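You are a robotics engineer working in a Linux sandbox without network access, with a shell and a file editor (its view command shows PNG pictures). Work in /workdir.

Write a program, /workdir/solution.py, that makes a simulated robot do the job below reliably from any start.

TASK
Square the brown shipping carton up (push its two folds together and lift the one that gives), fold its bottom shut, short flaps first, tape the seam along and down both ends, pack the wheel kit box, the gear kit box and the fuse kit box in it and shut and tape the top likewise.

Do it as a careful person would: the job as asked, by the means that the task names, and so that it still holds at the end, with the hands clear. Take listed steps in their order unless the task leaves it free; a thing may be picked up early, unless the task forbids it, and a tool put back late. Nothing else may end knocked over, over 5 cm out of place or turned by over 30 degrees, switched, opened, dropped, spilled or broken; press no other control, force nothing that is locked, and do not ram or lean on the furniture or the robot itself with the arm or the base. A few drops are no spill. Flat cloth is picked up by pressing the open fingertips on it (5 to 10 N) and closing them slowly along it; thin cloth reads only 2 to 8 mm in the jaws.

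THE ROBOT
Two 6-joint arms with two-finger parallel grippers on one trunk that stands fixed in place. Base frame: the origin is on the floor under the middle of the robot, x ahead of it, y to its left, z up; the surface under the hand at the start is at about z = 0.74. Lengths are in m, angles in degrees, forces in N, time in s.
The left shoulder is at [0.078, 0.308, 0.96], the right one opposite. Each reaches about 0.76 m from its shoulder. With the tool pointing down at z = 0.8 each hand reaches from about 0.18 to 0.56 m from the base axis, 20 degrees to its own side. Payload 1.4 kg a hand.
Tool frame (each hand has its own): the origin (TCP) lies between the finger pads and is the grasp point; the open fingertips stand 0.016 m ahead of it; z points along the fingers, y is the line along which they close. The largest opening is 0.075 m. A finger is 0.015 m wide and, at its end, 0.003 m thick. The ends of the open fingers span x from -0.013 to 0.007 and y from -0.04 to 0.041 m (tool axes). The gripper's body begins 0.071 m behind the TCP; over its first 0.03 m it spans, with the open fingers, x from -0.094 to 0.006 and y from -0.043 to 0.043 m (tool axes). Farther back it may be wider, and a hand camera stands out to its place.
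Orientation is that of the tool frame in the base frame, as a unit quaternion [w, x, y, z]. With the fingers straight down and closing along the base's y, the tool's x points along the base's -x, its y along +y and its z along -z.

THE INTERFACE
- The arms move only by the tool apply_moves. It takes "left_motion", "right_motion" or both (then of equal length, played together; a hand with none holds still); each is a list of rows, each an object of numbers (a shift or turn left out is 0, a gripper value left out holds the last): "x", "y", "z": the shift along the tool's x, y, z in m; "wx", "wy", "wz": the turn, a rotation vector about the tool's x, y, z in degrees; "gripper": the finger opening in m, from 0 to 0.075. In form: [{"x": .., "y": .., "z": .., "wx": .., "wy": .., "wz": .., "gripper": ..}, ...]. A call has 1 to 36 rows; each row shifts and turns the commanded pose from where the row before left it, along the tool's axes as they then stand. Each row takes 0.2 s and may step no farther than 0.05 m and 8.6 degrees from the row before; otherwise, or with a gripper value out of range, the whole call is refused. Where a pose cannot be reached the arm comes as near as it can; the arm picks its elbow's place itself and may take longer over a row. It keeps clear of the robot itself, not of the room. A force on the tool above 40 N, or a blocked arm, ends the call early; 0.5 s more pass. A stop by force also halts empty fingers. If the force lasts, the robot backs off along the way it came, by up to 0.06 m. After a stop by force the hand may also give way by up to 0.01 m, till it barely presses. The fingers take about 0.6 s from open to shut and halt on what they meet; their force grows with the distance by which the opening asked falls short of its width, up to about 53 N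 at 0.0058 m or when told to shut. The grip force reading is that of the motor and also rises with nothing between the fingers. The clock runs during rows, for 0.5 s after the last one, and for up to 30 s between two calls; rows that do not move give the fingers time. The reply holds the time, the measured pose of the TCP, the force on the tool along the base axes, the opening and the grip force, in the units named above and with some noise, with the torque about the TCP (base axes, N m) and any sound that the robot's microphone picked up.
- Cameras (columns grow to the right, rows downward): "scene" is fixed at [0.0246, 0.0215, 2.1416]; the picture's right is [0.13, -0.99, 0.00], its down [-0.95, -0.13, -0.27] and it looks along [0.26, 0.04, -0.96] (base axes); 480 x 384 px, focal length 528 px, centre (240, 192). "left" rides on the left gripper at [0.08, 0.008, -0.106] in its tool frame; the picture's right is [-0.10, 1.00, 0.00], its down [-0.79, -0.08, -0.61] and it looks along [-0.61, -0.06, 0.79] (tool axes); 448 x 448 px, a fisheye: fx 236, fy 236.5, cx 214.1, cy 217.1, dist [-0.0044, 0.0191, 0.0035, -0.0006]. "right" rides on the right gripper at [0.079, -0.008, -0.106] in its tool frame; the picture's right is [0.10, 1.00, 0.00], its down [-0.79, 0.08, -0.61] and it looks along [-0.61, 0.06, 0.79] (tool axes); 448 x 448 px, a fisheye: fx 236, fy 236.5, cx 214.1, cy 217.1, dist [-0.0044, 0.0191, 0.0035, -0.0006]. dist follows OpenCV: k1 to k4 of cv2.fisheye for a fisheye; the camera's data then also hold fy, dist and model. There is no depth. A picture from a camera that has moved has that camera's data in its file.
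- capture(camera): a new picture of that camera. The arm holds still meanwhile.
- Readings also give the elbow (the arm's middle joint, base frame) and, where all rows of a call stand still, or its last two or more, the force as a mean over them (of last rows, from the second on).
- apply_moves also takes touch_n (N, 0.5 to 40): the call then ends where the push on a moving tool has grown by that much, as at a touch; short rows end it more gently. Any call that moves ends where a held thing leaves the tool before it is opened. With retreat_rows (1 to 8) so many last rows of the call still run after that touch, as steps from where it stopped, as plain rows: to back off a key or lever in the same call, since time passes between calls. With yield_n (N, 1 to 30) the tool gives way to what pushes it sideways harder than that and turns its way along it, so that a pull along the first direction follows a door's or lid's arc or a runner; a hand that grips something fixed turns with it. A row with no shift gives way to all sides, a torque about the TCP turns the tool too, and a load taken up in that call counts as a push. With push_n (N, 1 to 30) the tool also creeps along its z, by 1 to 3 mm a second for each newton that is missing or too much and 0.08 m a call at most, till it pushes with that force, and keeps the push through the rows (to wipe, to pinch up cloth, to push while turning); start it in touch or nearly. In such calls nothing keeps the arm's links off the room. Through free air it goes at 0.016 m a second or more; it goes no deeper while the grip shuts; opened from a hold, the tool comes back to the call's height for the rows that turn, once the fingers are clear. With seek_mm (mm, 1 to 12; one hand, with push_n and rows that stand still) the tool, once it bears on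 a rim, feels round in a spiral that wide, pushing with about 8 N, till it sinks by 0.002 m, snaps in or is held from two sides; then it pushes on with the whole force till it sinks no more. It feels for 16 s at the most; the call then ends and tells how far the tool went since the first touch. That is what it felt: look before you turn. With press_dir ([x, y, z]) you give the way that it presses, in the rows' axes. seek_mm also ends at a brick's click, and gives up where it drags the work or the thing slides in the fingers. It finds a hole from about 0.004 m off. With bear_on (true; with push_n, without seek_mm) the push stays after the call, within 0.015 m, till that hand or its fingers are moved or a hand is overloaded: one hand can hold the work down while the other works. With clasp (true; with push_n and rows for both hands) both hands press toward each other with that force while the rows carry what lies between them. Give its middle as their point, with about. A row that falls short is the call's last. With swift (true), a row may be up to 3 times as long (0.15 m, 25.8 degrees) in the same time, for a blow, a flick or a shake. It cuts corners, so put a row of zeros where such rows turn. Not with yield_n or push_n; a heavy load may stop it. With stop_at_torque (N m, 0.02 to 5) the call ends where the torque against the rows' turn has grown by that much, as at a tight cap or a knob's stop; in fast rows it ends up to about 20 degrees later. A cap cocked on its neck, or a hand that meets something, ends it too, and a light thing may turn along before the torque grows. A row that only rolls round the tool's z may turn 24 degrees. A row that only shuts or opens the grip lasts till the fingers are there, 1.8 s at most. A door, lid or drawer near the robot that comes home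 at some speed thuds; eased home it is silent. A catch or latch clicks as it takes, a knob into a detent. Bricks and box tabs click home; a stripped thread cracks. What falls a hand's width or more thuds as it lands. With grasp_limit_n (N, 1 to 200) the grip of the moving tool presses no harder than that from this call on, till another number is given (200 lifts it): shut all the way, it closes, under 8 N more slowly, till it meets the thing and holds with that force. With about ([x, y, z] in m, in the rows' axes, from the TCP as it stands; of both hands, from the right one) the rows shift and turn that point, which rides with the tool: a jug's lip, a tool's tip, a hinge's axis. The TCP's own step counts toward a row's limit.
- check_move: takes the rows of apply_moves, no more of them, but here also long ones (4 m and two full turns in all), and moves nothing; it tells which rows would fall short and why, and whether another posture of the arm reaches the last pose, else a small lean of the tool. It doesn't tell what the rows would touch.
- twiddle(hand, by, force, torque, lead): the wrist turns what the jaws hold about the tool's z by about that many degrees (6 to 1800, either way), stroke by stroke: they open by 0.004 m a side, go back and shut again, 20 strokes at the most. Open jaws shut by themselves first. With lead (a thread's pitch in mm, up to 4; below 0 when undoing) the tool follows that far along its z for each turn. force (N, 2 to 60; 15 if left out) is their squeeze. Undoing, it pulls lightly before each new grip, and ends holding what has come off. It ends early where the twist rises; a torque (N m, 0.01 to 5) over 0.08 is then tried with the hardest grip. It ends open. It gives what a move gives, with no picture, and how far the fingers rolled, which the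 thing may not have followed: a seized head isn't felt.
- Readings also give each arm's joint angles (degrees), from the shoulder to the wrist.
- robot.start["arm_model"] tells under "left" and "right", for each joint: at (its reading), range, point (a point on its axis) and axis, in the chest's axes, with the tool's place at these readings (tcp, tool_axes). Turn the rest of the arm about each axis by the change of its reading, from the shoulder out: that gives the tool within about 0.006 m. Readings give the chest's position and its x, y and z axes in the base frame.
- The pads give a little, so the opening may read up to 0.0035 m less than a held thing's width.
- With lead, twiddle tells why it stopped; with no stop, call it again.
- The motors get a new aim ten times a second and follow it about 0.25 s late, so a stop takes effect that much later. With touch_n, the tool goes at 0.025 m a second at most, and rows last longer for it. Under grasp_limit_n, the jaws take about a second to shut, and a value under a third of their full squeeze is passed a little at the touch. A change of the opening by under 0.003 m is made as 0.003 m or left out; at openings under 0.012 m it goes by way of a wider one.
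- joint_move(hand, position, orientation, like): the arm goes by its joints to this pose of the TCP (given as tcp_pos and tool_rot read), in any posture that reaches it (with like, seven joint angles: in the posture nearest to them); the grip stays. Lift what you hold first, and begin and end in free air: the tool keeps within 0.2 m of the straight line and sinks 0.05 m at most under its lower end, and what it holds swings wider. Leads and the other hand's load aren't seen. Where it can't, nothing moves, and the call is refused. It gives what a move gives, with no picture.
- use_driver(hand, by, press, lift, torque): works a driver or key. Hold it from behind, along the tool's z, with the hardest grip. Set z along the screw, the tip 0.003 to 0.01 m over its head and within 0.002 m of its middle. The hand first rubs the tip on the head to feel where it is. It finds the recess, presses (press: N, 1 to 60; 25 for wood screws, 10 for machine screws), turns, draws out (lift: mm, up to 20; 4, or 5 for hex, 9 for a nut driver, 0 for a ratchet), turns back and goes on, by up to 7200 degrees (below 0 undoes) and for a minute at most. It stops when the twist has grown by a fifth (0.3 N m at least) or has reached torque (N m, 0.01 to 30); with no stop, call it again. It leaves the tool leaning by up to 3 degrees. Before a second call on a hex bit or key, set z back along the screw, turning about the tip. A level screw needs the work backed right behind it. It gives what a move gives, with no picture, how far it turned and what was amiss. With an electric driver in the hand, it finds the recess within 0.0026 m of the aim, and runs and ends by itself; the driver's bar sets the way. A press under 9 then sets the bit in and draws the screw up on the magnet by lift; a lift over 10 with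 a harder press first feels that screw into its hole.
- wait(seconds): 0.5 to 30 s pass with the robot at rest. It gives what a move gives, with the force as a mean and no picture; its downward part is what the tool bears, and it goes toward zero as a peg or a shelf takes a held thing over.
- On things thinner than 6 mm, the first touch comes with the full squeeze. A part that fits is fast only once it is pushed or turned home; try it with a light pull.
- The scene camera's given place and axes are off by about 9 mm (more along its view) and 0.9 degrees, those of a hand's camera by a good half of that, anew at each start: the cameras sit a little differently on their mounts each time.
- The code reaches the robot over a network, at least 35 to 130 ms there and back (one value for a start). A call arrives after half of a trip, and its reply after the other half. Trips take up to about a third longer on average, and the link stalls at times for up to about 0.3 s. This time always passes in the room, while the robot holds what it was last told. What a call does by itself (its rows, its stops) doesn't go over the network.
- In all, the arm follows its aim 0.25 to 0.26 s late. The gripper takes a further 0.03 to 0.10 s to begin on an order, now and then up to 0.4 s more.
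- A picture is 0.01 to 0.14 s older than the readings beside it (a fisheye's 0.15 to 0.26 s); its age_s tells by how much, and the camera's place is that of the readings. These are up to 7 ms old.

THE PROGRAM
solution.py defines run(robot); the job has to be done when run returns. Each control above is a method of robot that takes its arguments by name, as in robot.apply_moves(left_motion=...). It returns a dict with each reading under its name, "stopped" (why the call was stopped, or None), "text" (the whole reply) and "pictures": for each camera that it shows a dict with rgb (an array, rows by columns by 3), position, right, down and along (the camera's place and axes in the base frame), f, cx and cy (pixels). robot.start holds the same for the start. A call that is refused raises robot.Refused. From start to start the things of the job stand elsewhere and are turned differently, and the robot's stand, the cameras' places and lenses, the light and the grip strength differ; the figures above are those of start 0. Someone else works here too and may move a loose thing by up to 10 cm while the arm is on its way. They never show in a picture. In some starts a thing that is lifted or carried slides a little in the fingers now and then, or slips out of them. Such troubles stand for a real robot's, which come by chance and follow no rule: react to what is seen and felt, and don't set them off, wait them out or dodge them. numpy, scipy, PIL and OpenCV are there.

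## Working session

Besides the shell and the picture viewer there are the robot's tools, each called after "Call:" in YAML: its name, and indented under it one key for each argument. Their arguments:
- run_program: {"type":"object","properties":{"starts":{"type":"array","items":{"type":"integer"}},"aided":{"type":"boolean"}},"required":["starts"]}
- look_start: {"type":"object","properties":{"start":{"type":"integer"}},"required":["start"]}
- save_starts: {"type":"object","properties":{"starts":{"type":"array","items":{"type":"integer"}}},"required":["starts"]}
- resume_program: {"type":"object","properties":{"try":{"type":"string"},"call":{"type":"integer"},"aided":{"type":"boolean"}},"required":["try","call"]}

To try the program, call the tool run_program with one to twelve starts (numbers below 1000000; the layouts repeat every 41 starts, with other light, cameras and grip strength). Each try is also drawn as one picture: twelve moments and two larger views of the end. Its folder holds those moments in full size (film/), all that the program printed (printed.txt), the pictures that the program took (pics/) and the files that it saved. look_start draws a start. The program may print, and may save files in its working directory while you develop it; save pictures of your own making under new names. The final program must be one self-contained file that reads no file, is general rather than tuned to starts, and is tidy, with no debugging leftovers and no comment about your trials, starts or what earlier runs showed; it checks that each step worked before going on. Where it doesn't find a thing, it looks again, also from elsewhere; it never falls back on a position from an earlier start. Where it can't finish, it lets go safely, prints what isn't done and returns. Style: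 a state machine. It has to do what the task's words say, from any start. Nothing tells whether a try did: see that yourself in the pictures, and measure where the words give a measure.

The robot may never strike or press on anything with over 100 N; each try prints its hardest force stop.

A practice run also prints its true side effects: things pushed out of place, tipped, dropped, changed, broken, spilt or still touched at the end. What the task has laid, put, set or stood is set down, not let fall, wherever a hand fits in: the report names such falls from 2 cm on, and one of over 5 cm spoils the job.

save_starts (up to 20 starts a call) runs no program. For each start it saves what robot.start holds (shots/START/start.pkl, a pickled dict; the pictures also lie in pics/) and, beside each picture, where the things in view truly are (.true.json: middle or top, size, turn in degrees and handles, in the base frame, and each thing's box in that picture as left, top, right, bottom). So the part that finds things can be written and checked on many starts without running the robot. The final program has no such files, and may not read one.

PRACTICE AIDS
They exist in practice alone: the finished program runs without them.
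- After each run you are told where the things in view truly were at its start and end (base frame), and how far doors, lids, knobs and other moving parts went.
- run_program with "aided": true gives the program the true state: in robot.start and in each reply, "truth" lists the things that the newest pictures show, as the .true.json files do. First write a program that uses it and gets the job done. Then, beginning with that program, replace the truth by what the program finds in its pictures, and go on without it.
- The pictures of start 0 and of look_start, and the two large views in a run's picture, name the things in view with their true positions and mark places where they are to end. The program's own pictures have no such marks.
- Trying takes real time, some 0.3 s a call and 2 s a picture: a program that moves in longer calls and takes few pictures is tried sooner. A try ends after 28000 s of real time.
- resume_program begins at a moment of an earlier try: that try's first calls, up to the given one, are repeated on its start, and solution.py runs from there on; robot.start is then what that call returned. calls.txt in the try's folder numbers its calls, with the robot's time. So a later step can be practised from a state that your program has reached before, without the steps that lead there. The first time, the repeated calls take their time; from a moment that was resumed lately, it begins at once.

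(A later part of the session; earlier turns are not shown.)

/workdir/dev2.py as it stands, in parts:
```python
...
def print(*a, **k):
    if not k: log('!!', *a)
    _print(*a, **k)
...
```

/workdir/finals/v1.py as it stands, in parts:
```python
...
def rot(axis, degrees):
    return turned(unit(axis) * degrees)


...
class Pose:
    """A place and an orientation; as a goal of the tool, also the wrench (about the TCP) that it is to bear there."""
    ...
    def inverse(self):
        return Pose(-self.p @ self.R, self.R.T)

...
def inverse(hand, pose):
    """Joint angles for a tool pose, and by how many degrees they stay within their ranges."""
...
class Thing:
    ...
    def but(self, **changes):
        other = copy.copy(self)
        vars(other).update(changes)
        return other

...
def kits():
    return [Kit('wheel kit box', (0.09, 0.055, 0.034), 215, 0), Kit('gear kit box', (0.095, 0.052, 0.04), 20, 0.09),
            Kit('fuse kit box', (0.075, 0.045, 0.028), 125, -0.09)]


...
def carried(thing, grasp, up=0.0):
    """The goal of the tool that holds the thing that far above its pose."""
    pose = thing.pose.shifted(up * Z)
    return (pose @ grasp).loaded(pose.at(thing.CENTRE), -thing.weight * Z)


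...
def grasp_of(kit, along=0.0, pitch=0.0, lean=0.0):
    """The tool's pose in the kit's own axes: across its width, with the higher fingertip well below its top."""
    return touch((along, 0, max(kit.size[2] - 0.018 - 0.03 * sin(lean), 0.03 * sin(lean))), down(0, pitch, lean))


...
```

View /workdir/v/a.png

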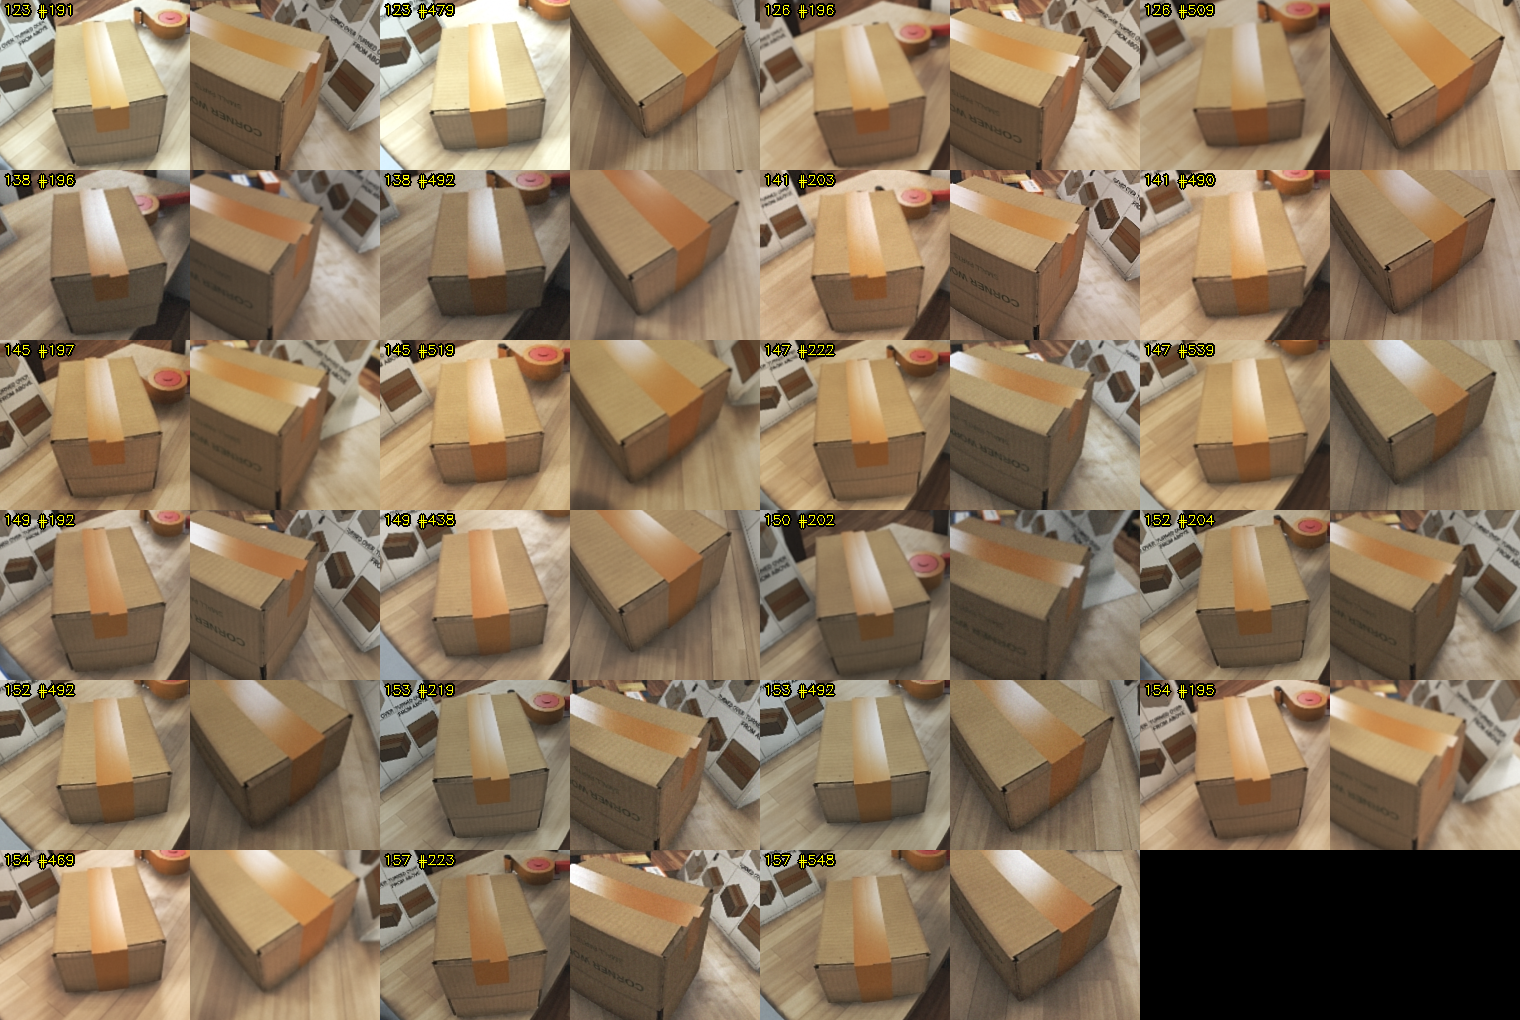

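```bash
cd /workdir; cat src/e_skills.py
```

```text
# ---------------------------------------------------------------- squaring the carton up and moving it

SHUT = dict.fromkeys(HANDS, 0.0)
TRAVEL = dict(arc=True, step=0.05, turn=8)
SETTLE = 4  # rows at rest before a picture, which is older than the readings
PARK = {'left': Pose((0.3, 0.42, 1.03), down(0, 20)), 'right': Pose((0.33, -0.36, 1.08), down(0, 20))}


def reachable(*keys, margin=3):
    return all(inverse(hand, goal)[1] > margin for key in keys for hand, goal in key.items())


def eased(hand, goal, about=None):
    """The goal, leant about the fingertips (or that point) toward the shoulder as far as the arm needs to reach it."""
    about = goal.at(TIP) if about is None else about
    axis = np.cross(about - shoulder(hand), Z)
    leant = (Pose(about, rot(axis, angle)) @ goal.shifted(-about) for angle in range(0, 61, 3))
    return next((pose for pose in leant if reachable({hand: pose}, margin=5)), goal)


def easy(key):
    return {hand: eased(hand, goal) for hand, goal in key.items()}


def raised(key, by):
    return easy({hand: goal.free().shifted(by * Z) for hand, goal in key.items()})


def pointing(hand, points):
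    """The most upright way for the fingers to touch all of these points, or None."""
    for pitch in range(10, 56, 5):
        R = down(azimuth(np.mean(points, 0) - shoulder(hand)), pitch)
        if reachable(*({hand: touch(point, R)} for point in points), margin=12):
            return R


def drag(rig, paths, press):
    """Press the shut fingertips on the first point of their path and draw them along it."""
    tools = {hand: pointing(hand, path) for hand, path in paths.items()}
    if any(R is None for R in tools.values()):
        raise Trouble('the fingertips cannot reach there')
    pulls = {hand: np.vstack([np.zeros(3), -0.55 * unit(np.diff(path, axis=0) + 1e-9)]) for hand, path in paths.items()}
    keys = [{hand: touch(paths[hand][k], R, force=press * (Z + pulls[hand][k])) for hand, R in tools.items()} for k in range(5)]
    rig.move(raised(keys[0], 0.05), grip=dict.fromkeys(tools, 0.0), **TRAVEL)
    rig.move(raised(keys[0], 0.01), *keys, step=0.012, turn=3, rest=1)
    rig.move(raised(keys[-1], 0.01), raised(keys[-1], 0.06))


def slide(rig, carton, place, turn):
    """Slide the flat carton to the place and turn it."""
    way = heading(90 - turn / 2)
    arm = way * min(np.array([0.155, 0.095]) / np.maximum(np.abs(way @ carton.pose.R)[::2], 1e-6))

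    def tracks(arms, turn):
        return {hand: [carton.moved(t * (place - carton.pose.p), t * turn).pose.at(arm @ carton.pose.R)
                       for t in np.linspace(0, 1, 5)] for hand, arm in arms.items()}

    place = np.r_[place[:2], carton.pose.p[2]]
    paths = tracks({'left': arm, 'right': -arm}, turn)
    if pointing('left', paths['left']) is None:
        paths, turn = tracks({'right': np.zeros(3)}, 0), 0
    drag(rig, paths, 6)
    return carton.moved(place - carton.pose.p, turn)


def ridge(angle):
    """Where the fold that gives is, from the carton's foot, at that spread."""
    return np.array([0, -Carton.LENGTH / 2 - Carton.WIDTH * cos(angle), Carton.WIDTH * sin(angle)])


def block(lean, force, gap=0.0):
    """The left fingertips on the table, beside the fold that stays down. They chatter if they slide tip first, so
    they wait there for the right hand to bring the carton up to them."""
    return touch((0, Carton.LENGTH / 2 + 0.005 + gap, 0), down(0, 15, -lean), force=(0, force, 5.5))


def prise(rig, carton, push):
    """Push the two folds together and lift the right one. If they come no nearer, the carton is laid down again."""
    def hands(angle, force, gap=0.0):
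        tip = ridge(angle) - (0, 0.005 + gap, np.interp(angle, [0, 8, 90], [0, 0.003, 0.02]))
        tool = down(0, 15, np.interp(angle, [8, 45, 100], [-3, 5, 20]))
        back = max(force - (np.interp(force, [10, 20], [10, 3]) if angle == 0 else 3), 0)
        return carton.foot.key(left=block(35 + max(angle - 30, 0) / 5, back, max(gap - 0.022, 0)),
                               right=touch(tip, tool, force=(0, -force, 3 if angle == 0 else -1.5)))

    def span():
        return np.linalg.norm(rig.pose('left').at(TIP) - rig.pose('right').at(TIP))

    carton = carton.moved(0.01 * carton.site.R[:, 1])
    rig.move(raised(hands(0, 0, 0.022), 0.05), grip=SHUT, **TRAVEL)
    rig.move(raised(hands(0, 0, 0.022), 0.006), hands(0, 0, 0.022), *(hands(0, force) for force in range(3, 18)), step=0.01)
    flat = span()
    rig.move(*(hands(0, force) for force in range(18, push + 1)), hands(8, push), hands(16, 0.8 * push), step=0.005)
    rig.move(hands(26, 10), hands(40, 6), hands(55, 3.5), step=0.012)
    if span() < flat - 0.025:
        carton = carton.opened(45)
        rig.move(*(hands(angle, 3.5) for angle in (70, 85, 100)), step=0.012)
        rig.move(*(hands(angle, 0) for angle in (85, 70, 55, 40)), hands(30, 0, 0.03), step=0.02)
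    else:
        rig.move(*(hands(angle, 3) for angle in (40, 25, 5)), hands(5, 0, 0.03), step=0.02)
    rig.move(raised(hands(60, 0, 0.085), 0.04))
    return carton


def square(rig, carton, most, hold):
    """Straddle the upper right fold and bend the walls past square, since they spring back."""
    def fork(angle, effort=1.0):
        lead = min(0.012, 0.025 * cos(angle) / sin(angle)) - 0.003
        tip = ridge(angle) + (0, lead, np.interp(angle, [70, 95], [-0.012, -0.02]))
        goal = touch(tip, down(0, 15, 25), (0, -0.03, 0.016),
                     -effort * np.interp(angle, [45, 70, 100, 135], [0, 2.5, 3.5, 2]) * Y)
        return goal.loaded(goal.at((0, 0.03, 0.016)), effort * np.interp(angle, [85, 105, 135], [0, 7, 6]) * Z)

    carton = carton.moved(0.008 * carton.site.R[:, 1])
    foot, first = carton.foot, carton.spread
    away = foot.key(left=block(48, 0), right=fork(first, 0).shifted(-0.033 * Y))
    rig.move(raised(away, 0.06), grip={'left': 0.0, 'right': 0.06}, **TRAVEL)
    rig.move(raised(away, 0.006), foot.key(left=block(48, 0), right=fork(first, 0).shifted(-0.02 * Y)),
             *(foot.key(left=block(48, 1.5), right=fork(a)) for a in np.linspace(first, 105, 7)), step=0.012)
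    rig.move(foot.key(left=block(48, 0, 0.04).free().shifted(0.03 * Z)),
             foot.key(left=block(35, 0, 0.14).free().shifted(0.16 * Z)))
    rig.move(*(foot.key(right=fork(a)) for a in np.linspace(110, most, 5)), step=0.01)
    rig.wait(hold)
    rig.move(*(foot.key(right=fork(a, k)) for a, k in zip(np.linspace(most, 85, 7), np.linspace(0.7, 0, 7))), step=0.012)
    rig.move(foot.key(right=fork(85, 0).shifted((0, -0.03, 0.05))))
    return carton.opened(90)


def clasp(site, point, pitch, gap=0.0, force=0.0, lean=38):
    """The closed fingertips of both hands against the end walls, on either side of the point."""
    return site.key(**{hand: touch(point + side * (0.116 + gap) * Y, down(0, pitch, -lean * side), (-0.003, 0, 0.016),
                                   side * force * Y) for hand, side in SIDE.items()})


def tumble(rig, carton, place):
    """Lift the carton by its end walls, off its centre, so that it swings by a quarter turn, and set it down."""
    pivot = np.array([(-0.03, 0, 0), (-0.04, 0, -0.008), (-0.032, 0, 0)][carton.turns])
    after, site = carton.tipped(90).placed(place, 90), carton.site
    top = max(carton.tipped(a).pose.p[2] + (rot(Y, a) @ pivot)[2] for a in range(0, 91, 10)) + 0.012
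    end = rot(Y, 90) @ pivot

    def aloft(t, height, pitch):
        between = site.toward(after.site, t)
        return clasp(between, (pivot + t * (end - pivot)) * [1, 1, 0] + (height - between.p[2]) * Z, pitch, force=5.5)

    low = site.at(pivot)[2]
    last = next((pitch for pitch in range(-15, 24, 3) if reachable(aloft(1, top, pitch), clasp(after.site, end, pitch))), 24)
    first = min(last + 70, 62)
    rig.move(raised(clasp(site, pivot, first, 0.04), 0.1), grip=SHUT, **TRAVEL)
    rig.move(clasp(site, pivot, first, 0.02))
    rig.move(clasp(site, pivot, first), aloft(0, low, first), step=0.008)
    rig.move(*(aloft(t, low + rise * (top - low), first + roll * (last - first))
               for t, rise, roll in ((0.1, 0.4, 0.15), (0.5, 0.8, 0.45), (0.9, 1, 0.8), (1, 1, 1))), step=0.012, turn=4, rest=4)
    rig.move(clasp(after.site, end - 0.004 * Z, last, force=5.5), clasp(after.site, end, last, 0.003), step=0.006)
    rig.move(clasp(after.site, end, last + 10, 0.025), raised(clasp(after.site, end, 20, 0.05), 0.1), step=0.015)
    return after


def shift(rig, carton, place, yaw):
    """Take the standing carton by its end walls and slide it to the place and the direction."""
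    after = carton.placed(place, yaw)
    sites = [carton.site.toward(after.site, t) for t in np.linspace(0, 1, 5)]
    point, lean = (-0.035 * X, 26) if min(carton.bends(Y, -Y)) > 70 else (0 * X, 38)

    def finger(hand, site, pitch, steeper, gap=0.0, force=0.0):
        return clasp(site, point + 0.002 * steeper * Z, pitch, gap, force, lean - steeper)[hand]

    def ease(hand, way):
        return min(12, *(inverse(hand, finger(hand, site, *way, 0.02))[1] for site in sites))

    choices = [(pitch, steeper) for steeper in (0, 8, 15) for pitch in range(10, 71, 5)]
    ways = {hand: max(choices, key=functools.partial(ease, hand)) for hand in HANDS}

    def hands(site, gap=0.0, force=0.0):
        return {hand: finger(hand, site, *way, gap, force) for hand, way in ways.items()}

    rig.move(raised(hands(sites[0], 0.035), 0.13), grip=SHUT, **TRAVEL)
    rig.move(hands(sites[0], 0.02))
    rig.move(hands(sites[0]), *(hands(site, force=6) for site in sites), hands(sites[-1], 0.02), step=0.008, turn=3)
    rig.move(raised(hands(sites[-1], 0.035), 0.13))
    return after


# ---------------------------------------------------------------- folding the flaps


def facing(side, angle):
    """The directions along and across a flap on that side, at that angle."""
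    return cos(angle) * Z - sin(angle) * side, sin(angle) * Z + cos(angle) * side


def on_flap(site, hand, side, angle, radius, lean, gap=0.0, push=0.0, press=0.0, twist=0.0):
    """The shut fingertips on the outside of the flap on that side (at a radius below zero: on its wall), pushing
    across it and pressing toward its hinge. At a lean of 40 the fingers' edge stands upright."""
    along, across = facing(side, angle)
    hinge = 0.111 * side + 0.047 * Z if side[1] else 0.077 * side + (0, 0.045, 0.051)
    point, force = hinge + radius * along + (0.002 + gap) * across, push * across + press * along
    if side[0] > 0:
        return site.key(left=touch(point + 0.003 * across, rot(Y, 1.7 * lean - 25) @ down(-90, 42), force=force))
    corner = (np.interp(angle, [60, 130], [-0.008, 0.007]), 0, 0.016)
    tools = (rot(Y, -tilt) @ down(azimuth(-side) + twist, lean) for tilt in range(4, 41, 3))
    goals = [site @ touch(point, tool, corner, force) for tool in tools]
    return {hand: next((goal for goal in goals if reachable({hand: goal}, margin=6)), goals[-1])}


def crease(rig, carton, side, hold):
    """Fold a flap down level while the other hand backs the wall opposite, and let it spring back halfway.

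    The fingers' slanting edge pushes it from above, because the open tube collapses when squeezed from end to end.
    """
    hand, other = HANDS if side.sum() > 0 else HANDS[::-1]
    flap = functools.partial(on_flap, carton.site, hand, side)
    brace = functools.partial(on_flap, carton.site, other, -side, 0, -0.012, 43, twist=25 * side[0])
    rig.move(raised(flap(0, 0.056, 0, 0.025), 0.05) | raised(brace(0.03), 0.1), grip=SHUT, **TRAVEL)
    rig.move(flap(0, 0.06, 0, 0.025) | brace(0.01), step=0.02)
    angle, more = 10, 0.0
    for _ in range(14):
        push = (1 if side[1] else 1.45) * (np.interp(angle, [0, 30, 45], [2, 4.5, 6.5]) + np.clip(more, -2, 5))
        radius, lean, gap, press = (np.interp(angle, [20, 40], [0.056, 0.062]), np.interp(angle, [44, 88], [0, 20]),
                                    0.022 * max(sin(36 - angle), 0), np.interp(angle, [25, 40], [3, 0]))
        rig.move(flap(angle, radius, lean, gap, push, press) | brace(0, max(push * cos(angle) - 2, 1)), step=0.008)
        lag = (rig.pose(hand).at(TIP) - rig.goal(hand).at(TIP)) @ carton.site.R @ facing(side, angle)[1]
        if angle == 90:
            break
        angle, more = min(angle + np.clip(11 - 900 * lag, -5, 16), 90), more + 250 * lag
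    rig.wait(hold)
    rig.move(flap(50, 0.062, 20) | brace(0.01), easy(flap(15, 0.11, 30)) | raised(brace(0.03), 0.1), step=0.02)
    return carton.folded(50, carton.upper(side))


def overfold(rig, carton, hold):
    """Bend both short flaps deep into the carton, so that they spring back no farther than to level."""
    def both(*stroke):
        return on_flap(carton.site, 'left', Y, *stroke) | on_flap(carton.site, 'right', -Y, *stroke)

    rig.move(both(10, 0.11, 35), grip=SHUT, **TRAVEL)
    rig.move(both(25, 0.062, 35), both(55, 0.06, 35, 0, 1.5), both(90, 0.058, 35, 0, 4.5), both(115, 0.055, 30, 0, 5),
             both(135, 0.052, 24, 0, 5.5), both(148, 0.05, 20, 0, 6), step=0.01)
    rig.wait(hold)
    rig.move(both(125, 0.052, 27), both(90, 0.058, 35), both(45, 0.062, 35), both(10, 0.11, 35), step=0.015)
    return carton.folded(90, carton.upper(Y), carton.upper(-Y))


def straddle(site, up, force=0.0):
    """The left fingertips over the two long flaps, one on each."""
    return site.key(left=touch((0, 0.045, 0.051 + up), down(-90, 42), (0, 0, 0.014), force * Z))


def hold_shut(rig, carton):
    rig.move(straddle(carton.site, 0.09), grip={'left': 0.07}, **TRAVEL)
    rig.move(straddle(carton.site, 0.06), straddle(carton.site, 0.03, 3), straddle(carton.site, 0.012, 10), step=0.01)
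    rig.move(straddle(carton.site, 0.004, 13.5), grip={'left': 0.052}, rest=2)
    return carton.folded(90, carton.upper(X), carton.upper(-X))


# ---------------------------------------------------------------- picking up and setting down


def carried(thing, grasp, up=0.0):
    """The goal of the tool that holds the thing that far above its pose."""
    pose = thing.pose.shifted(up * Z)
    return (pose @ grasp).loaded(pose.at(thing.CENTRE), -thing.weight * Z)


def take(rig, hand, thing, grasp):
    """Look at the thing once more from just above it, and grasp it."""
    rig.move(raised({hand: thing.pose @ grasp}, thing.rise), grip={hand: 0.075}, **TRAVEL)
    rig.move(raised({hand: thing.pose @ grasp}, 0.06), rest=SETTLE)
    thing = thing.checked([rig.view(hand)])
    if thing.fit < thing.sure:
        raise Trouble('the %s is no longer where it was' % thing.name)
    rig.move(raised({hand: thing.pose @ grasp}, 0.035), {hand: thing.pose @ grasp}, step=0.012, rest=2)
    if not -0.006 < rig.grip(hand, 0.0, thing.squeeze) - thing.width < 0.006 + 0.03 * abs(grasp.R[2, 1]):
        rig.grip(hand, 0.075)
        raise Trouble('the fingers missed the ' + thing.name)
    rig.held = hand, thing, grasp
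    return thing


def grasp_seen(rig):
    """The grasp as the hand's own picture shows it, since things settle and slide in the fingers."""
    hand, thing, grasp = rig.held
    view, pose = rig.view(hand), rig.pose(hand) @ grasp.inverse()
    slips = np.mgrid[-14:15, -4:5, -22:13].reshape(3, -1).T / 1000
    support = view.support(*thing.but(pose=pose).seen(view), (slips @ pose.R.T)[:, None], rough=True).mean(1)
    if support.max() < 0.12:
        raise Trouble('the %s has slipped in the fingers' % thing.name)
    return grasp.shifted(-slips[support.argmax()])


def lower(rig, thing):
    """Lower the held thing to that pose; by how much it stays above it."""
    hand, _, grasp = rig.held
    rig.move({hand: carried(thing, grasp, 0.01)}, step=0.015)
    rig.move({hand: (thing.pose @ grasp).loaded(thing.pose.p, 1.5 * Z)}, step=0.005, rest=2)
    if rig.empty():
        raise Trouble('the %s has slipped from the fingers' % thing.name)
    return rig.pose(hand).p[2] - rig.goal(hand).p[2]


def release(rig, rise, opening):
    hand = rig.held[0]
    rig.grip(hand, opening)
    here, rig.held = {hand: rig.goal(hand)}, None
    rig.move(raised(here, 0.035), step=0.012)
    rig.move(raised(here, rise))


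def put(rig, thing, opening=0.075):
    """Set the held thing down in that pose, let go and rise."""
    lower(rig, thing)
    release(rig, thing.rise, opening)
    return thing


def let_go(rig):
    """Lower the held thing straight down till something bears it, and open the fingers."""
    hand = rig.held[0]
    with contextlib.suppress(Trouble):
        while max(rig.pose(hand).p[2] - 0.015, TABLE) < rig.goal(hand).p[2]:
            rig.move({hand: rig.goal(hand).shifted(-0.01 * Z)}, step=0.005)
    release(rig, 0.08, 0.075)


def withdraw(rig):
    """Draw the low hands back along their fingers and up."""
    for hand in HANDS:
        goal = rig.goal(hand)
        if goal.p[2] < 1.0:
            back = eased(hand, goal.free().shifted(-0.04 * goal.R[:, 2]))
            rig.move({hand: back}, raised({hand: back}, np.clip(0.98 - back.p[2], 0.01, 0.12)), step=0.015)
    rig.regain()


# ---------------------------------------------------------------- the tape gun

TAPING_GRASP = Pose(Gun.GRIP, down(180, -20))


def handy(gun, wall, margin):
    """Whether the right hand can take the gun for taping where it lies, with its wrist motor clear of the wall."""
    goal = gun.pose @ TAPING_GRASP
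    points, axes, _ = links('right', inverse('right', goal)[0])
    return (reachable({'right': goal}, {'right': goal.shifted(0.04 * Z)}, margin=margin)
            and (points[4] - 0.075 * axes[4])[1] > wall + 0.036 + 0.003 * margin)


def handy_place(gun, place, wall):
    """The gun, turned and moved toward the place no more than it takes to be handy."""
    way = np.r_[place - gun.pose.p[:2], 0]
    for share, turn in itertools.product(np.linspace(0, 1, 5), range(0, 80 - round(gun.yaw), 5)):
        if handy(gun.moved(share * way, turn), wall, 9):
            return gun.moved(share * way, turn)
    raise Trouble('the tape gun cannot be taken')


def turning_grasp(gun, after):
    grasps = [Pose(Gun.GRIP, down(0, pitch)) for pitch in range(10, 51, 5)]
    easy_ones = (g for g in grasps if reachable(*({'right': carried(at, g, 0.012)} for at in (gun, after)), margin=8))
    return next(easy_ones, grasps[-1])


def topple(rig, gun):
    """Tip the gun that stands on its edge over by the top of its roll, on to the side that it should lie on."""
    edge = np.array([Gun.ROLL[0], 0.029, -0.029])
    drag(rig, {'right': [gun.pose.at(edge + rot(X, -angle) @ (0, -0.02, 0.11)) for angle in np.linspace(0, 48, 5)]}, 5)
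    return gun.moved(0.075 * gun.pose.R[:, 1])


def rolling(site, grasp, along, up, slope, out=0.0, lift=0.0):
    """The gun on the seam, with the roller at that place, the handle at that slope, and a force on the roller.

    Held out level, the hand stands a little higher and points a little higher than it reads.
    """
    R = rot(Y, 4) @ rot(X, slope) @ np.column_stack([-Y, Z, -X])
    roller = np.array([-0.008, along, up - 0.006])
    goal = carried(Gun().but(pose=Pose(roller - R @ Gun.ROLLER, R)), grasp)
    return site.key(right=goal.loaded(roller, np.array([0, out, lift])))


def trail(rig, *keys, step=0.005):
    """Move the gun through the keys; by how far its roller stays behind."""
    rig.move(*keys, step=step, turn=4)
    roller = rig.held[2].inverse().at(Gun.ROLLER)
    return np.linalg.norm((rig.pose('right').at(roller) - rig.goal('right').at(roller))[:2])


def tape(rig, carton):
    """Roll the tape up the far end, along the seam and down the near end, and cut it there."""
    site, end, top = carton.site, 0.123, 0.065
    rig.heard.clear()
    rig.move(easy(rolling(site, TAPING_GRASP, -0.18, 0.15, 90)), arc=True, step=0.04, turn=6)
    roll = functools.partial(rolling, site, grasp_seen(rig))
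    press = functools.partial(on_flap, site @ Pose((-0.006, 0.034, 0), np.eye(3)), 'left', X, 90)
    rig.move(roll(-end - 0.03, 0.07, 100), roll(-end - 0.025, -0.005, 100), step=0.015, rest=1)
    trail(rig, roll(-end, -0.005, 100), roll(-end, -0.005, 100, -5.5), roll(-end, 0.045, 100, -5.5),
          roll(-end, 0.057, 100, -2.5))
    if 'rip' not in rig.heard:
        raise Trouble('the tape has not taken on the end wall')
    if all(trail(rig, roll(-0.11, up, 98), roll(-0.094, up, 95)) > 0.011 for up in (0.068, 0.075, 0.082)):
        raise Trouble('the roller does not come over the edge')
    if trail(rig, roll(-0.092, top, 95, -1, 6), roll(-0.08, top, 90, -1, 8), roll(-0.04, top, 76, 0, 8)) > 0.035:
        raise Trouble('the roller has caught on the carton')
    rig.move(straddle(site, 0.03))
    rig.move(press(-0.03, 35, 0.035), grip={'left': 0.0})
    rig.move(press(0.012, 35, 0.015), press(0.012, 35, -0.002, 16), step=0.012)
    if trail(rig, roll(0, top, 55, 0, 8), roll(0.04, top, 38, 0, 8), roll(0.08, top, 28, 0, 8), step=0.008) > 0.035:
        raise Trouble('the roller has caught on the carton')
    trail(rig, roll(0.115, top, 25, 0, 7), roll(0.125, top, 25, 0, 3), roll(0.132, 0.06, 25), roll(0.13, 0.035, 28),
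          roll(end, 0.035, 28, 6), roll(end, -0.008, 34, 6))
    for slope in range(40, 65, 4):
        if not rig.cut():
            trail(rig, roll(end, -0.008, slope, 5))
    rig.move(roll(end + 0.035, -0.005, 45), step=0.008)
    rig.move(press(0.012, 35, 0.04))
    rig.move({'left': PARK['left']}, **TRAVEL)
    rig.move(roll(end + 0.04, 0.12, 55), roll(-0.1, 0.12, 75), easy(roll(-0.18, 0.15, 90)))


# ---------------------------------------------------------------- the kit boxes


def grasp_of(kit, along=0.0, pitch=0.0, lean=0.0):
    """The tool's pose in the kit's own axes: across its width, with the higher fingertip well below its top."""
    return touch((along, 0, max(kit.size[2] - 0.018 - 0.03 * sin(lean), 0.03 * sin(lean))), down(0, pitch, lean))


def hand_over(rig, kit, carton, place):
    """The left hand sets the kit down where the right one reaches it."""
    kit = kit.headed(-90)
    after = kit.but(pose=Pose((*place, TABLE), rot(Z, -90)))
    beside = kit.but(pose=Pose((kit.pose.p[0], min(kit.pose.p[1], place[1] + 0.1), kit.pose.p[2]), after.pose.R))
    room = max(carton.site.local(kit.pose.p)[1] - 0.13, 0.02)
    pitches = [pitch for pitch in range(8, 57, 8) if 0.094 * cos(pitch) - 0.071 * sin(pitch) < room][:2]
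    grasps = (grasp_of(kit, 0, pitch, lean) for lean in range(0, 37, 3) for pitch in pitches)
    grasp = next((g for g in grasps if reachable(*({'left': carried(at, g, 0.015)} for at in (kit, beside)))), None)
    if grasp is None:
        raise Trouble('the %s is out of reach' % kit.name)
    kit = take(rig, 'left', kit, grasp)
    rig.move(*({'left': carried(at, grasp, up)} for at, up in ((kit, 0.012), (beside, 0.012), (after, 0.02))), step=0.02)
    return put(rig, after)


def stow(rig, kit, carton, berth):
    """The right hand sets the kit on the carton's floor."""
    across, along, tilt, off, pitch = berth
    after = kit.but(pose=carton.site @ Pose((across, along, -0.047), rot(Y, -tilt) @ rot(Z, 90)))
    grasp = grasp_of(kit, off, pitch)
    kit = take(rig, 'right', kit.headed(90), grasp)
    rig.move(*({'right': eased('right', carried(at, grasp, 0.235))} for at in (kit, after)))
    rig.move({'right': carried(after, grasp, 0.14)}, step=0.015)
    for spot in (after, after.moved(math.copysign(0.007, across) * carton.site.R[:, 0])):
        rig.move({'right': carried(spot, grasp, 0.055)}, step=0.015)
        if lower(rig, spot) < 0.024:
            release(rig, 0.18, kit.width + 0.006)
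            return spot
    raise Trouble('something is in the way of the ' + kit.name)
```

```bash
cd /workdir; export OMP_NUM_THREADS=1; ls runs/076_start150/pics | grep png | sort -n | tail -12 | tr '\n' ' '; cat > t_reach.py <<'E'
import importlib.util,numpy as np
s=importlib.util.spec_from_file_location('S','finals/v1.py');S=importlib.util.module_from_spec(s);s.loader.exec_module(S)
ks=S.kits()
for k,(kit,berth) in enumerate(zip(ks,S.BERTHS)):
    print(kit.name)
    for y in np.arange(0.06,0.17,0.01):
        row=[]
        for x in np.arange(0.28,0.44,0.01):
            m=min(S.inverse('right',S.carried(kit.but(pose=S.Pose((x,y,S.TABLE),S.rot(S.Z,yaw))),S.grasp_of(kit,*berth[3:]),0.015))[1] for yaw in (90,))
            row.append('%5.1f'%m)
        print('%.2f'%y,' '.join(row))
E
python3 t_reach.py; cat src/a_arms.py | sed -n 1,200p
```

```text
545_left.png 548_left.png 559_left.png 563_left.png 574_left.png 577_left.png 588_left.png 591_left.png 603_left.png 606_left.png 617_left.png 620_left.png wheel kit box
0.06  24.8  23.5  22.1  20.5  18.3  14.1   9.1   2.5  -9.6 -15.2 -15.2 -16.7 -22.8 -28.9 -35.1 -41.5
0.07  22.1  20.7  19.1  15.4  10.9   5.4  -2.6 -15.2 -15.2 -15.2 -18.9 -24.7 -30.7 -36.7 -42.9 -49.1
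0.08  19.1  15.8  11.8   6.9   0.3 -15.2 -15.2 -15.2 -15.9 -21.4 -27.0 -32.8 -38.6 -44.6 -50.7 -56.8
0.09  11.7   7.2   1.4  -8.7 -15.2 -15.2 -15.2 -19.0 -24.2 -29.7 -35.2 -40.9 -46.6 -52.5 -58.5 -64.6
0.10   1.0  -8.3 -15.2 -15.2 -15.2 -17.4 -22.4 -27.4 -32.6 -38.0 -43.4 -49.0 -54.7 -60.5 -66.4 -72.5
0.11 -15.2 -15.2 -15.2 -16.8 -21.4 -26.1 -31.0 -36.0 -41.1 -46.4 -51.7 -57.2 -62.8 -68.6 -74.4 -80.4
0.12 -15.2 -17.0 -21.3 -25.6 -30.2 -34.8 -39.6 -44.5 -49.6 -54.8 -60.1 -65.5 -71.0 -76.7 -82.5 -88.3
0.13 -22.1 -26.1 -30.2 -34.5 -39.0 -43.6 -48.3 -53.2 -58.1 -63.2 -68.5 -73.8 -79.3 -84.9 -90.6 -96.4
0.14 -31.2 -35.1 -39.2 -43.5 -47.9 -52.4 -57.0 -61.8 -66.7 -71.8 -76.9 -82.2 -87.6 -93.1 -98.7 -104.4
0.15 -40.4 -44.2 -48.3 -52.5 -56.8 -61.2 -65.8 -70.5 -75.4 -80.3 -85.4 -90.6 -95.9 -101.4 -106.9 -112.6
0.16 -49.5 -53.4 -57.3 -61.5 -65.7 -70.1 -74.6 -79.3 -84.0 -88.9 -93.9 -99.1 -104.3 -109.7 -115.2 -120.7
0.17 -58.8 -62.5 -66.4 -70.5 -74.7 -79.0 -83.5 -88.0 -92.7 -97.6 -102.5 -107.6 -112.8 -118.1 -123.5 -129.0
gear kit box
0.06  33.4  32.4  31.3  30.1  28.9  27.5  26.0  24.4  22.5  18.4  13.4   7.1  -1.9 -15.2 -15.2 -16.1
0.07  31.6  30.5  29.3  28.1  26.7  25.2  23.6  21.2  16.8  11.7   5.2  -4.9 -15.2 -15.2 -16.9 -23.5
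0.08  29.5  28.4  27.2  25.8  24.3  22.7  19.3  14.8   9.6   2.6 -11.1 -15.2 -15.2 -18.1 -24.5 -30.9
0.09  27.3  26.1  24.8  23.3  20.8  16.9  12.4   6.8  -1.1 -15.2 -15.2 -15.2 -19.6 -25.8 -32.1 -38.4
0.10  24.9  23.5  21.7  18.2  14.1   9.3   3.1  -7.4 -15.2 -15.2 -15.6 -21.5 -27.4 -33.5 -39.7 -46.0
0.11  21.8  18.6  15.0  10.7   5.3  -2.3 -15.2 -15.2 -15.2 -18.0 -23.7 -29.5 -35.4 -41.4 -47.5 -53.7
0.12  15.0  11.1   6.3  -0.2 -15.2 -15.2 -15.2 -15.5 -20.8 -26.3 -31.8 -37.5 -43.3 -49.2 -55.3 -61.4
0.13   6.1   0.1 -11.7 -15.2 -15.2 -15.2 -18.8 -23.9 -29.2 -34.5 -40.0 -45.6 -51.4 -57.2 -63.2 -69.2
0.14 -15.2 -15.2 -15.2 -15.2 -17.7 -22.5 -27.4 -32.4 -37.6 -42.9 -48.3 -53.8 -59.5 -65.2 -71.1 -77.1
0.15 -15.2 -15.2 -17.5 -21.9 -26.5 -31.2 -36.0 -40.9 -46.0 -51.2 -56.6 -62.0 -67.6 -73.3 -79.1 -85.0
0.16 -18.2 -22.3 -26.5 -30.8 -35.3 -39.9 -44.6 -49.5 -54.5 -59.7 -64.9 -70.3 -75.8 -81.4 -87.1 -93.0
0.17 -27.3 -31.3 -35.4 -39.7 -44.1 -48.7 -53.3 -58.1 -63.1 -68.2 -73.3 -78.6 -84.1 -89.6 -95.3 -101.0
fuse kit box
0.06  64.4  63.4  62.3  61.2  60.1  58.9  57.6  56.4  55.0  53.6  52.1  50.6  49.0  46.1  42.7  39.1
0.07  63.5  62.4  61.4  60.3  59.1  57.9  56.7  55.4  54.0  52.6  51.1  49.5  46.5  43.2  39.7  35.9
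0.08  62.5  61.4  60.4  59.3  58.1  56.9  55.6  54.3  52.9  51.5  49.6  46.6  43.5  40.1  36.4  32.5
0.09  61.4  60.4  59.3  58.2  57.0  55.8  54.5  53.2  51.7  49.5  46.6  43.6  40.3  36.8  33.0  28.8
0.10  60.3  59.2  58.2  57.0  55.8  54.6  53.3  51.9  49.2  46.4  43.5  40.3  36.9  33.2  29.1  24.6
0.11  59.1  58.1  57.0  55.8  54.6  53.3  51.4  48.8  46.1  43.2  40.1  36.8  33.2  29.2  24.9  20.0
0.12  57.8  56.8  55.7  54.5  53.0  50.6  48.1  45.5  42.7  39.7  36.4  32.9  29.1  24.9  20.1  14.5
0.13  56.5  55.4  54.2  52.0  49.7  47.3  44.7  42.0  39.1  35.9  32.5  28.8  24.6  20.0  14.5   7.7
0.14  54.9  52.9  50.8  48.6  46.3  43.8  41.1  38.2  35.2  31.8  28.2  24.1  19.5  14.2   7.5  -2.4
0.15  51.5  49.5  47.3  45.0  42.6  40.0  37.2  34.2  30.9  27.3  23.3  18.8  13.5   6.8  -3.2 -15.2
0.16  47.9  45.8  43.6  41.2  38.7  35.9  33.0  29.7  26.2  22.2  17.7  12.4   5.7  -4.9 -15.2 -15.2
0.17  44.1  42.0  39.6  37.1  34.4  31.5  28.3  24.8  20.8  16.3  10.9   4.0  -8.2 -15.2 -15.2 -18.5
"""Square a shipping carton up, shut and tape its bottom, pack three kit boxes in it, and shut and tape its top.

The hand cameras calibrate the arms and find the things by their edges. A state machine (Job) looks at the carton
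after every step and picks the next one by what it sees, so a step that did not work is done again.
"""
import collections
import contextlib
import copy
import functools
import itertools
import math
import re

import cv2
import numpy as np
from scipy import ndimage
from scipy.spatial.distance import cdist
from scipy.spatial.transform import Rotation

# ---------------------------------------------------------------- geometry

X, Y, Z = np.eye(3)
DOWN = np.diag([-1.0, 1.0, -1.0])


def unit(v):
    v = np.asarray(v, float)
    return v / np.linalg.norm(v, axis=-1, keepdims=True)


def turned(degrees):
    return cv2.Rodrigues(np.radians(np.asarray(degrees, float)))[0]


def rot(axis, degrees):
    return turned(unit(axis) * degrees)


def rotvec(R):
    return np.degrees(Rotation.from_matrix(R).as_rotvec())


def sin(degrees):
    return math.sin(math.radians(degrees))


def cos(degrees):
    return math.cos(math.radians(degrees))


def heading(degrees):
    return np.array([cos(degrees), sin(degrees), 0.0])


def azimuth(v):
    return math.degrees(math.atan2(v[1], v[0]))


def wrap(degrees, period=360):
    return (degrees + period / 2) % period - period / 2


def down(yaw=0.0, pitch=0.0, side=0.0):
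    """Fingers down, then leaning to the left by side and forward by pitch, then turned by yaw."""
    return rot(Z, yaw) @ rot(Y, -pitch) @ rot(X, side) @ DOWN


class Pose:
    """A place and an orientation; as a goal of the tool, also the wrench (about the TCP) that it is to bear there."""

    def __init__(self, p, R, wrench=None):
        self.p, self.R = np.asarray(p, float), R
        self.wrench = np.zeros(6) if wrench is None else wrench

    def __matmul__(self, other):
        return Pose(self.at(other.p), self.R @ other.R, (other.wrench.reshape(2, 3) @ self.R.T).ravel())

    def key(self, **goals):
        """The hands' goals, given in these axes, in those of the base."""
        return {hand: self @ goal for hand, goal in goals.items()}

    def inverse(self):
        return Pose(-self.p @ self.R, self.R.T)

    def at(self, local):
        return self.p + np.asarray(local, float) @ self.R.T

    def local(self, points):
        return (points - self.p) @ self.R

    def loaded(self, point, force):
        return Pose(self.p, self.R, self.wrench + np.r_[force, np.cross(point - self.p, force)])

    def shifted(self, by):
        return Pose(self.p + by, self.R, self.wrench)

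    def free(self):
        return Pose(self.p, self.R)

    def toward(self, other, t):
        return Pose(self.p + t * (other.p - self.p), self.R @ turned(t * rotvec(self.R.T @ other.R)),
                    self.wrench + t * (other.wrench - self.wrench))


class Trouble(Exception):
    """A step did not go as planned."""


# ---------------------------------------------------------------- the arms

HANDS = ('left', 'right')
SIDE = {'left': 1, 'right': -1}
TIP = (0, 0, 0.016)
JOINT_RANGE = np.array([[-148, 148], [-88, 118], [29, 174], [-87.5, 87.5], [3, 177], [-117, 117]])
UPPER_ARM, FOREARM, FOREARM_BEND, WRIST = 0.264, 0.25224, 13.76, 0.0738
HAND = np.array([0.044, 0.0, 0.1667])
HAND_WEIGHT, HAND_CENTRE = 12.0, (-0.035, 0, -0.125)
SOFTNESS = np.degrees(1 / np.array([70.0, 68.0, 65.0, 13.0, 12.0, 10.0]))  # of the motors, degrees per N m
GIVE = np.array([0.07, 0.07, 0.07, 1.0, 1.0, 1.0])  # behind the motors, unseen in the readings
FRICTION = np.array([0.36, 0.95, 0.95, 1.05, 0.85, 0.82])  # degrees by which a moving joint trails
PLAY = np.array([0.15, 0.05, 0.0, 0.2, 0.26, 0.38])
SAG = np.array([0.0, 0.0, 0.25, 0.0, 0.0, 0.0])


def shoulder(hand):
    return np.array([0.06, 0.3 * SIDE[hand], 0.96])


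def links(hand, q):
    """Joint places, joint axes and the tool's pose at the joint angles q."""
    s = -SIDE[hand]
    R = rot(Z, s * q[0])
    across = R[:, 1]
    points = [shoulder(hand), shoulder(hand) + 0.02 * R[:, 0]]
    for angle, bend, length in zip(q[1:4], (0, FOREARM_BEND, 0), (UPPER_ARM, FOREARM, WRIST)):
        R = R @ rot(Y, angle)
        points.append(points[-1] + length * R @ [-sin(bend), 0, cos(bend)])
    tool = R @ rot(X, s * (q[4] - 90)) @ rot(Z, s * q[5])
    axes = [s * Z, across, across, across, s * R[:, 0], s * tool[:, 2]]
    return np.array(points + points[-1:]), np.array(axes), Pose(points[-1] + tool @ HAND, tool)


def forward(hand, q):
    return links(hand, q)[2]


def inverse(hand, pose):
    """Joint angles for a tool pose, and by how many degrees they stay within their ranges."""
    s = -SIDE[hand]
    w = pose.at(-HAND) - shoulder(hand)
    yaw = azimuth(w)
    pitch, a, b = Rotation.from_matrix(rot(Z, -yaw) @ pose.R).as_euler('YXZ', degrees=True)
    if pitch < -30:
        pitch += 360
    out = math.hypot(w[0], w[1]) - 0.02 - WRIST * sin(pitch)
    up = w[2] - WRIST * cos(pitch)
    span = math.hypot(out, up)
    bend = math.acos(np.clip((span ** 2 - UPPER_ARM ** 2 - FOREARM ** 2) / (2 * UPPER_ARM * FOREARM), -1, 1))
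    lift = math.atan2(out, up) - math.atan2(FOREARM * math.sin(bend), UPPER_ARM + FOREARM * math.cos(bend))
    q = np.array([s * yaw, math.degrees(lift), math.degrees(bend) + FOREARM_BEND, 0.0, 90 + s * a, s * b])
    q[3] = pitch - q[1] - q[2]
    margin = min((q - JOINT_RANGE[:, 0]).min(), (JOINT_RANGE[:, 1] - q).min(), (UPPER_ARM + FOREARM - span) * 1000)
    return q, margin


def bending(hand, q, wrench):
    """By how many degrees a load on the tool turns each motor, and how far each joint gives besides."""
    points, axes, tool = links(hand, q)
    load = np.cross(axes, tool.p - points) @ wrench[:3] + axes @ wrench[3:]
    weight = -HAND_WEIGHT * np.cross(axes, tool.at(HAND_CENTRE) - points)[:, 2]
    return SOFTNESS * load, GIVE * (load + weight)


def touch(point, R, local=TIP, force=(0, 0, 0)):
    """The goal at which the tool's own point `local` lies at `point` and bears `force` there."""
    point = np.asarray(point, float)
    return Pose(point - R @ np.asarray(local, float), R).loaded(point, np.asarray(force, float))
```

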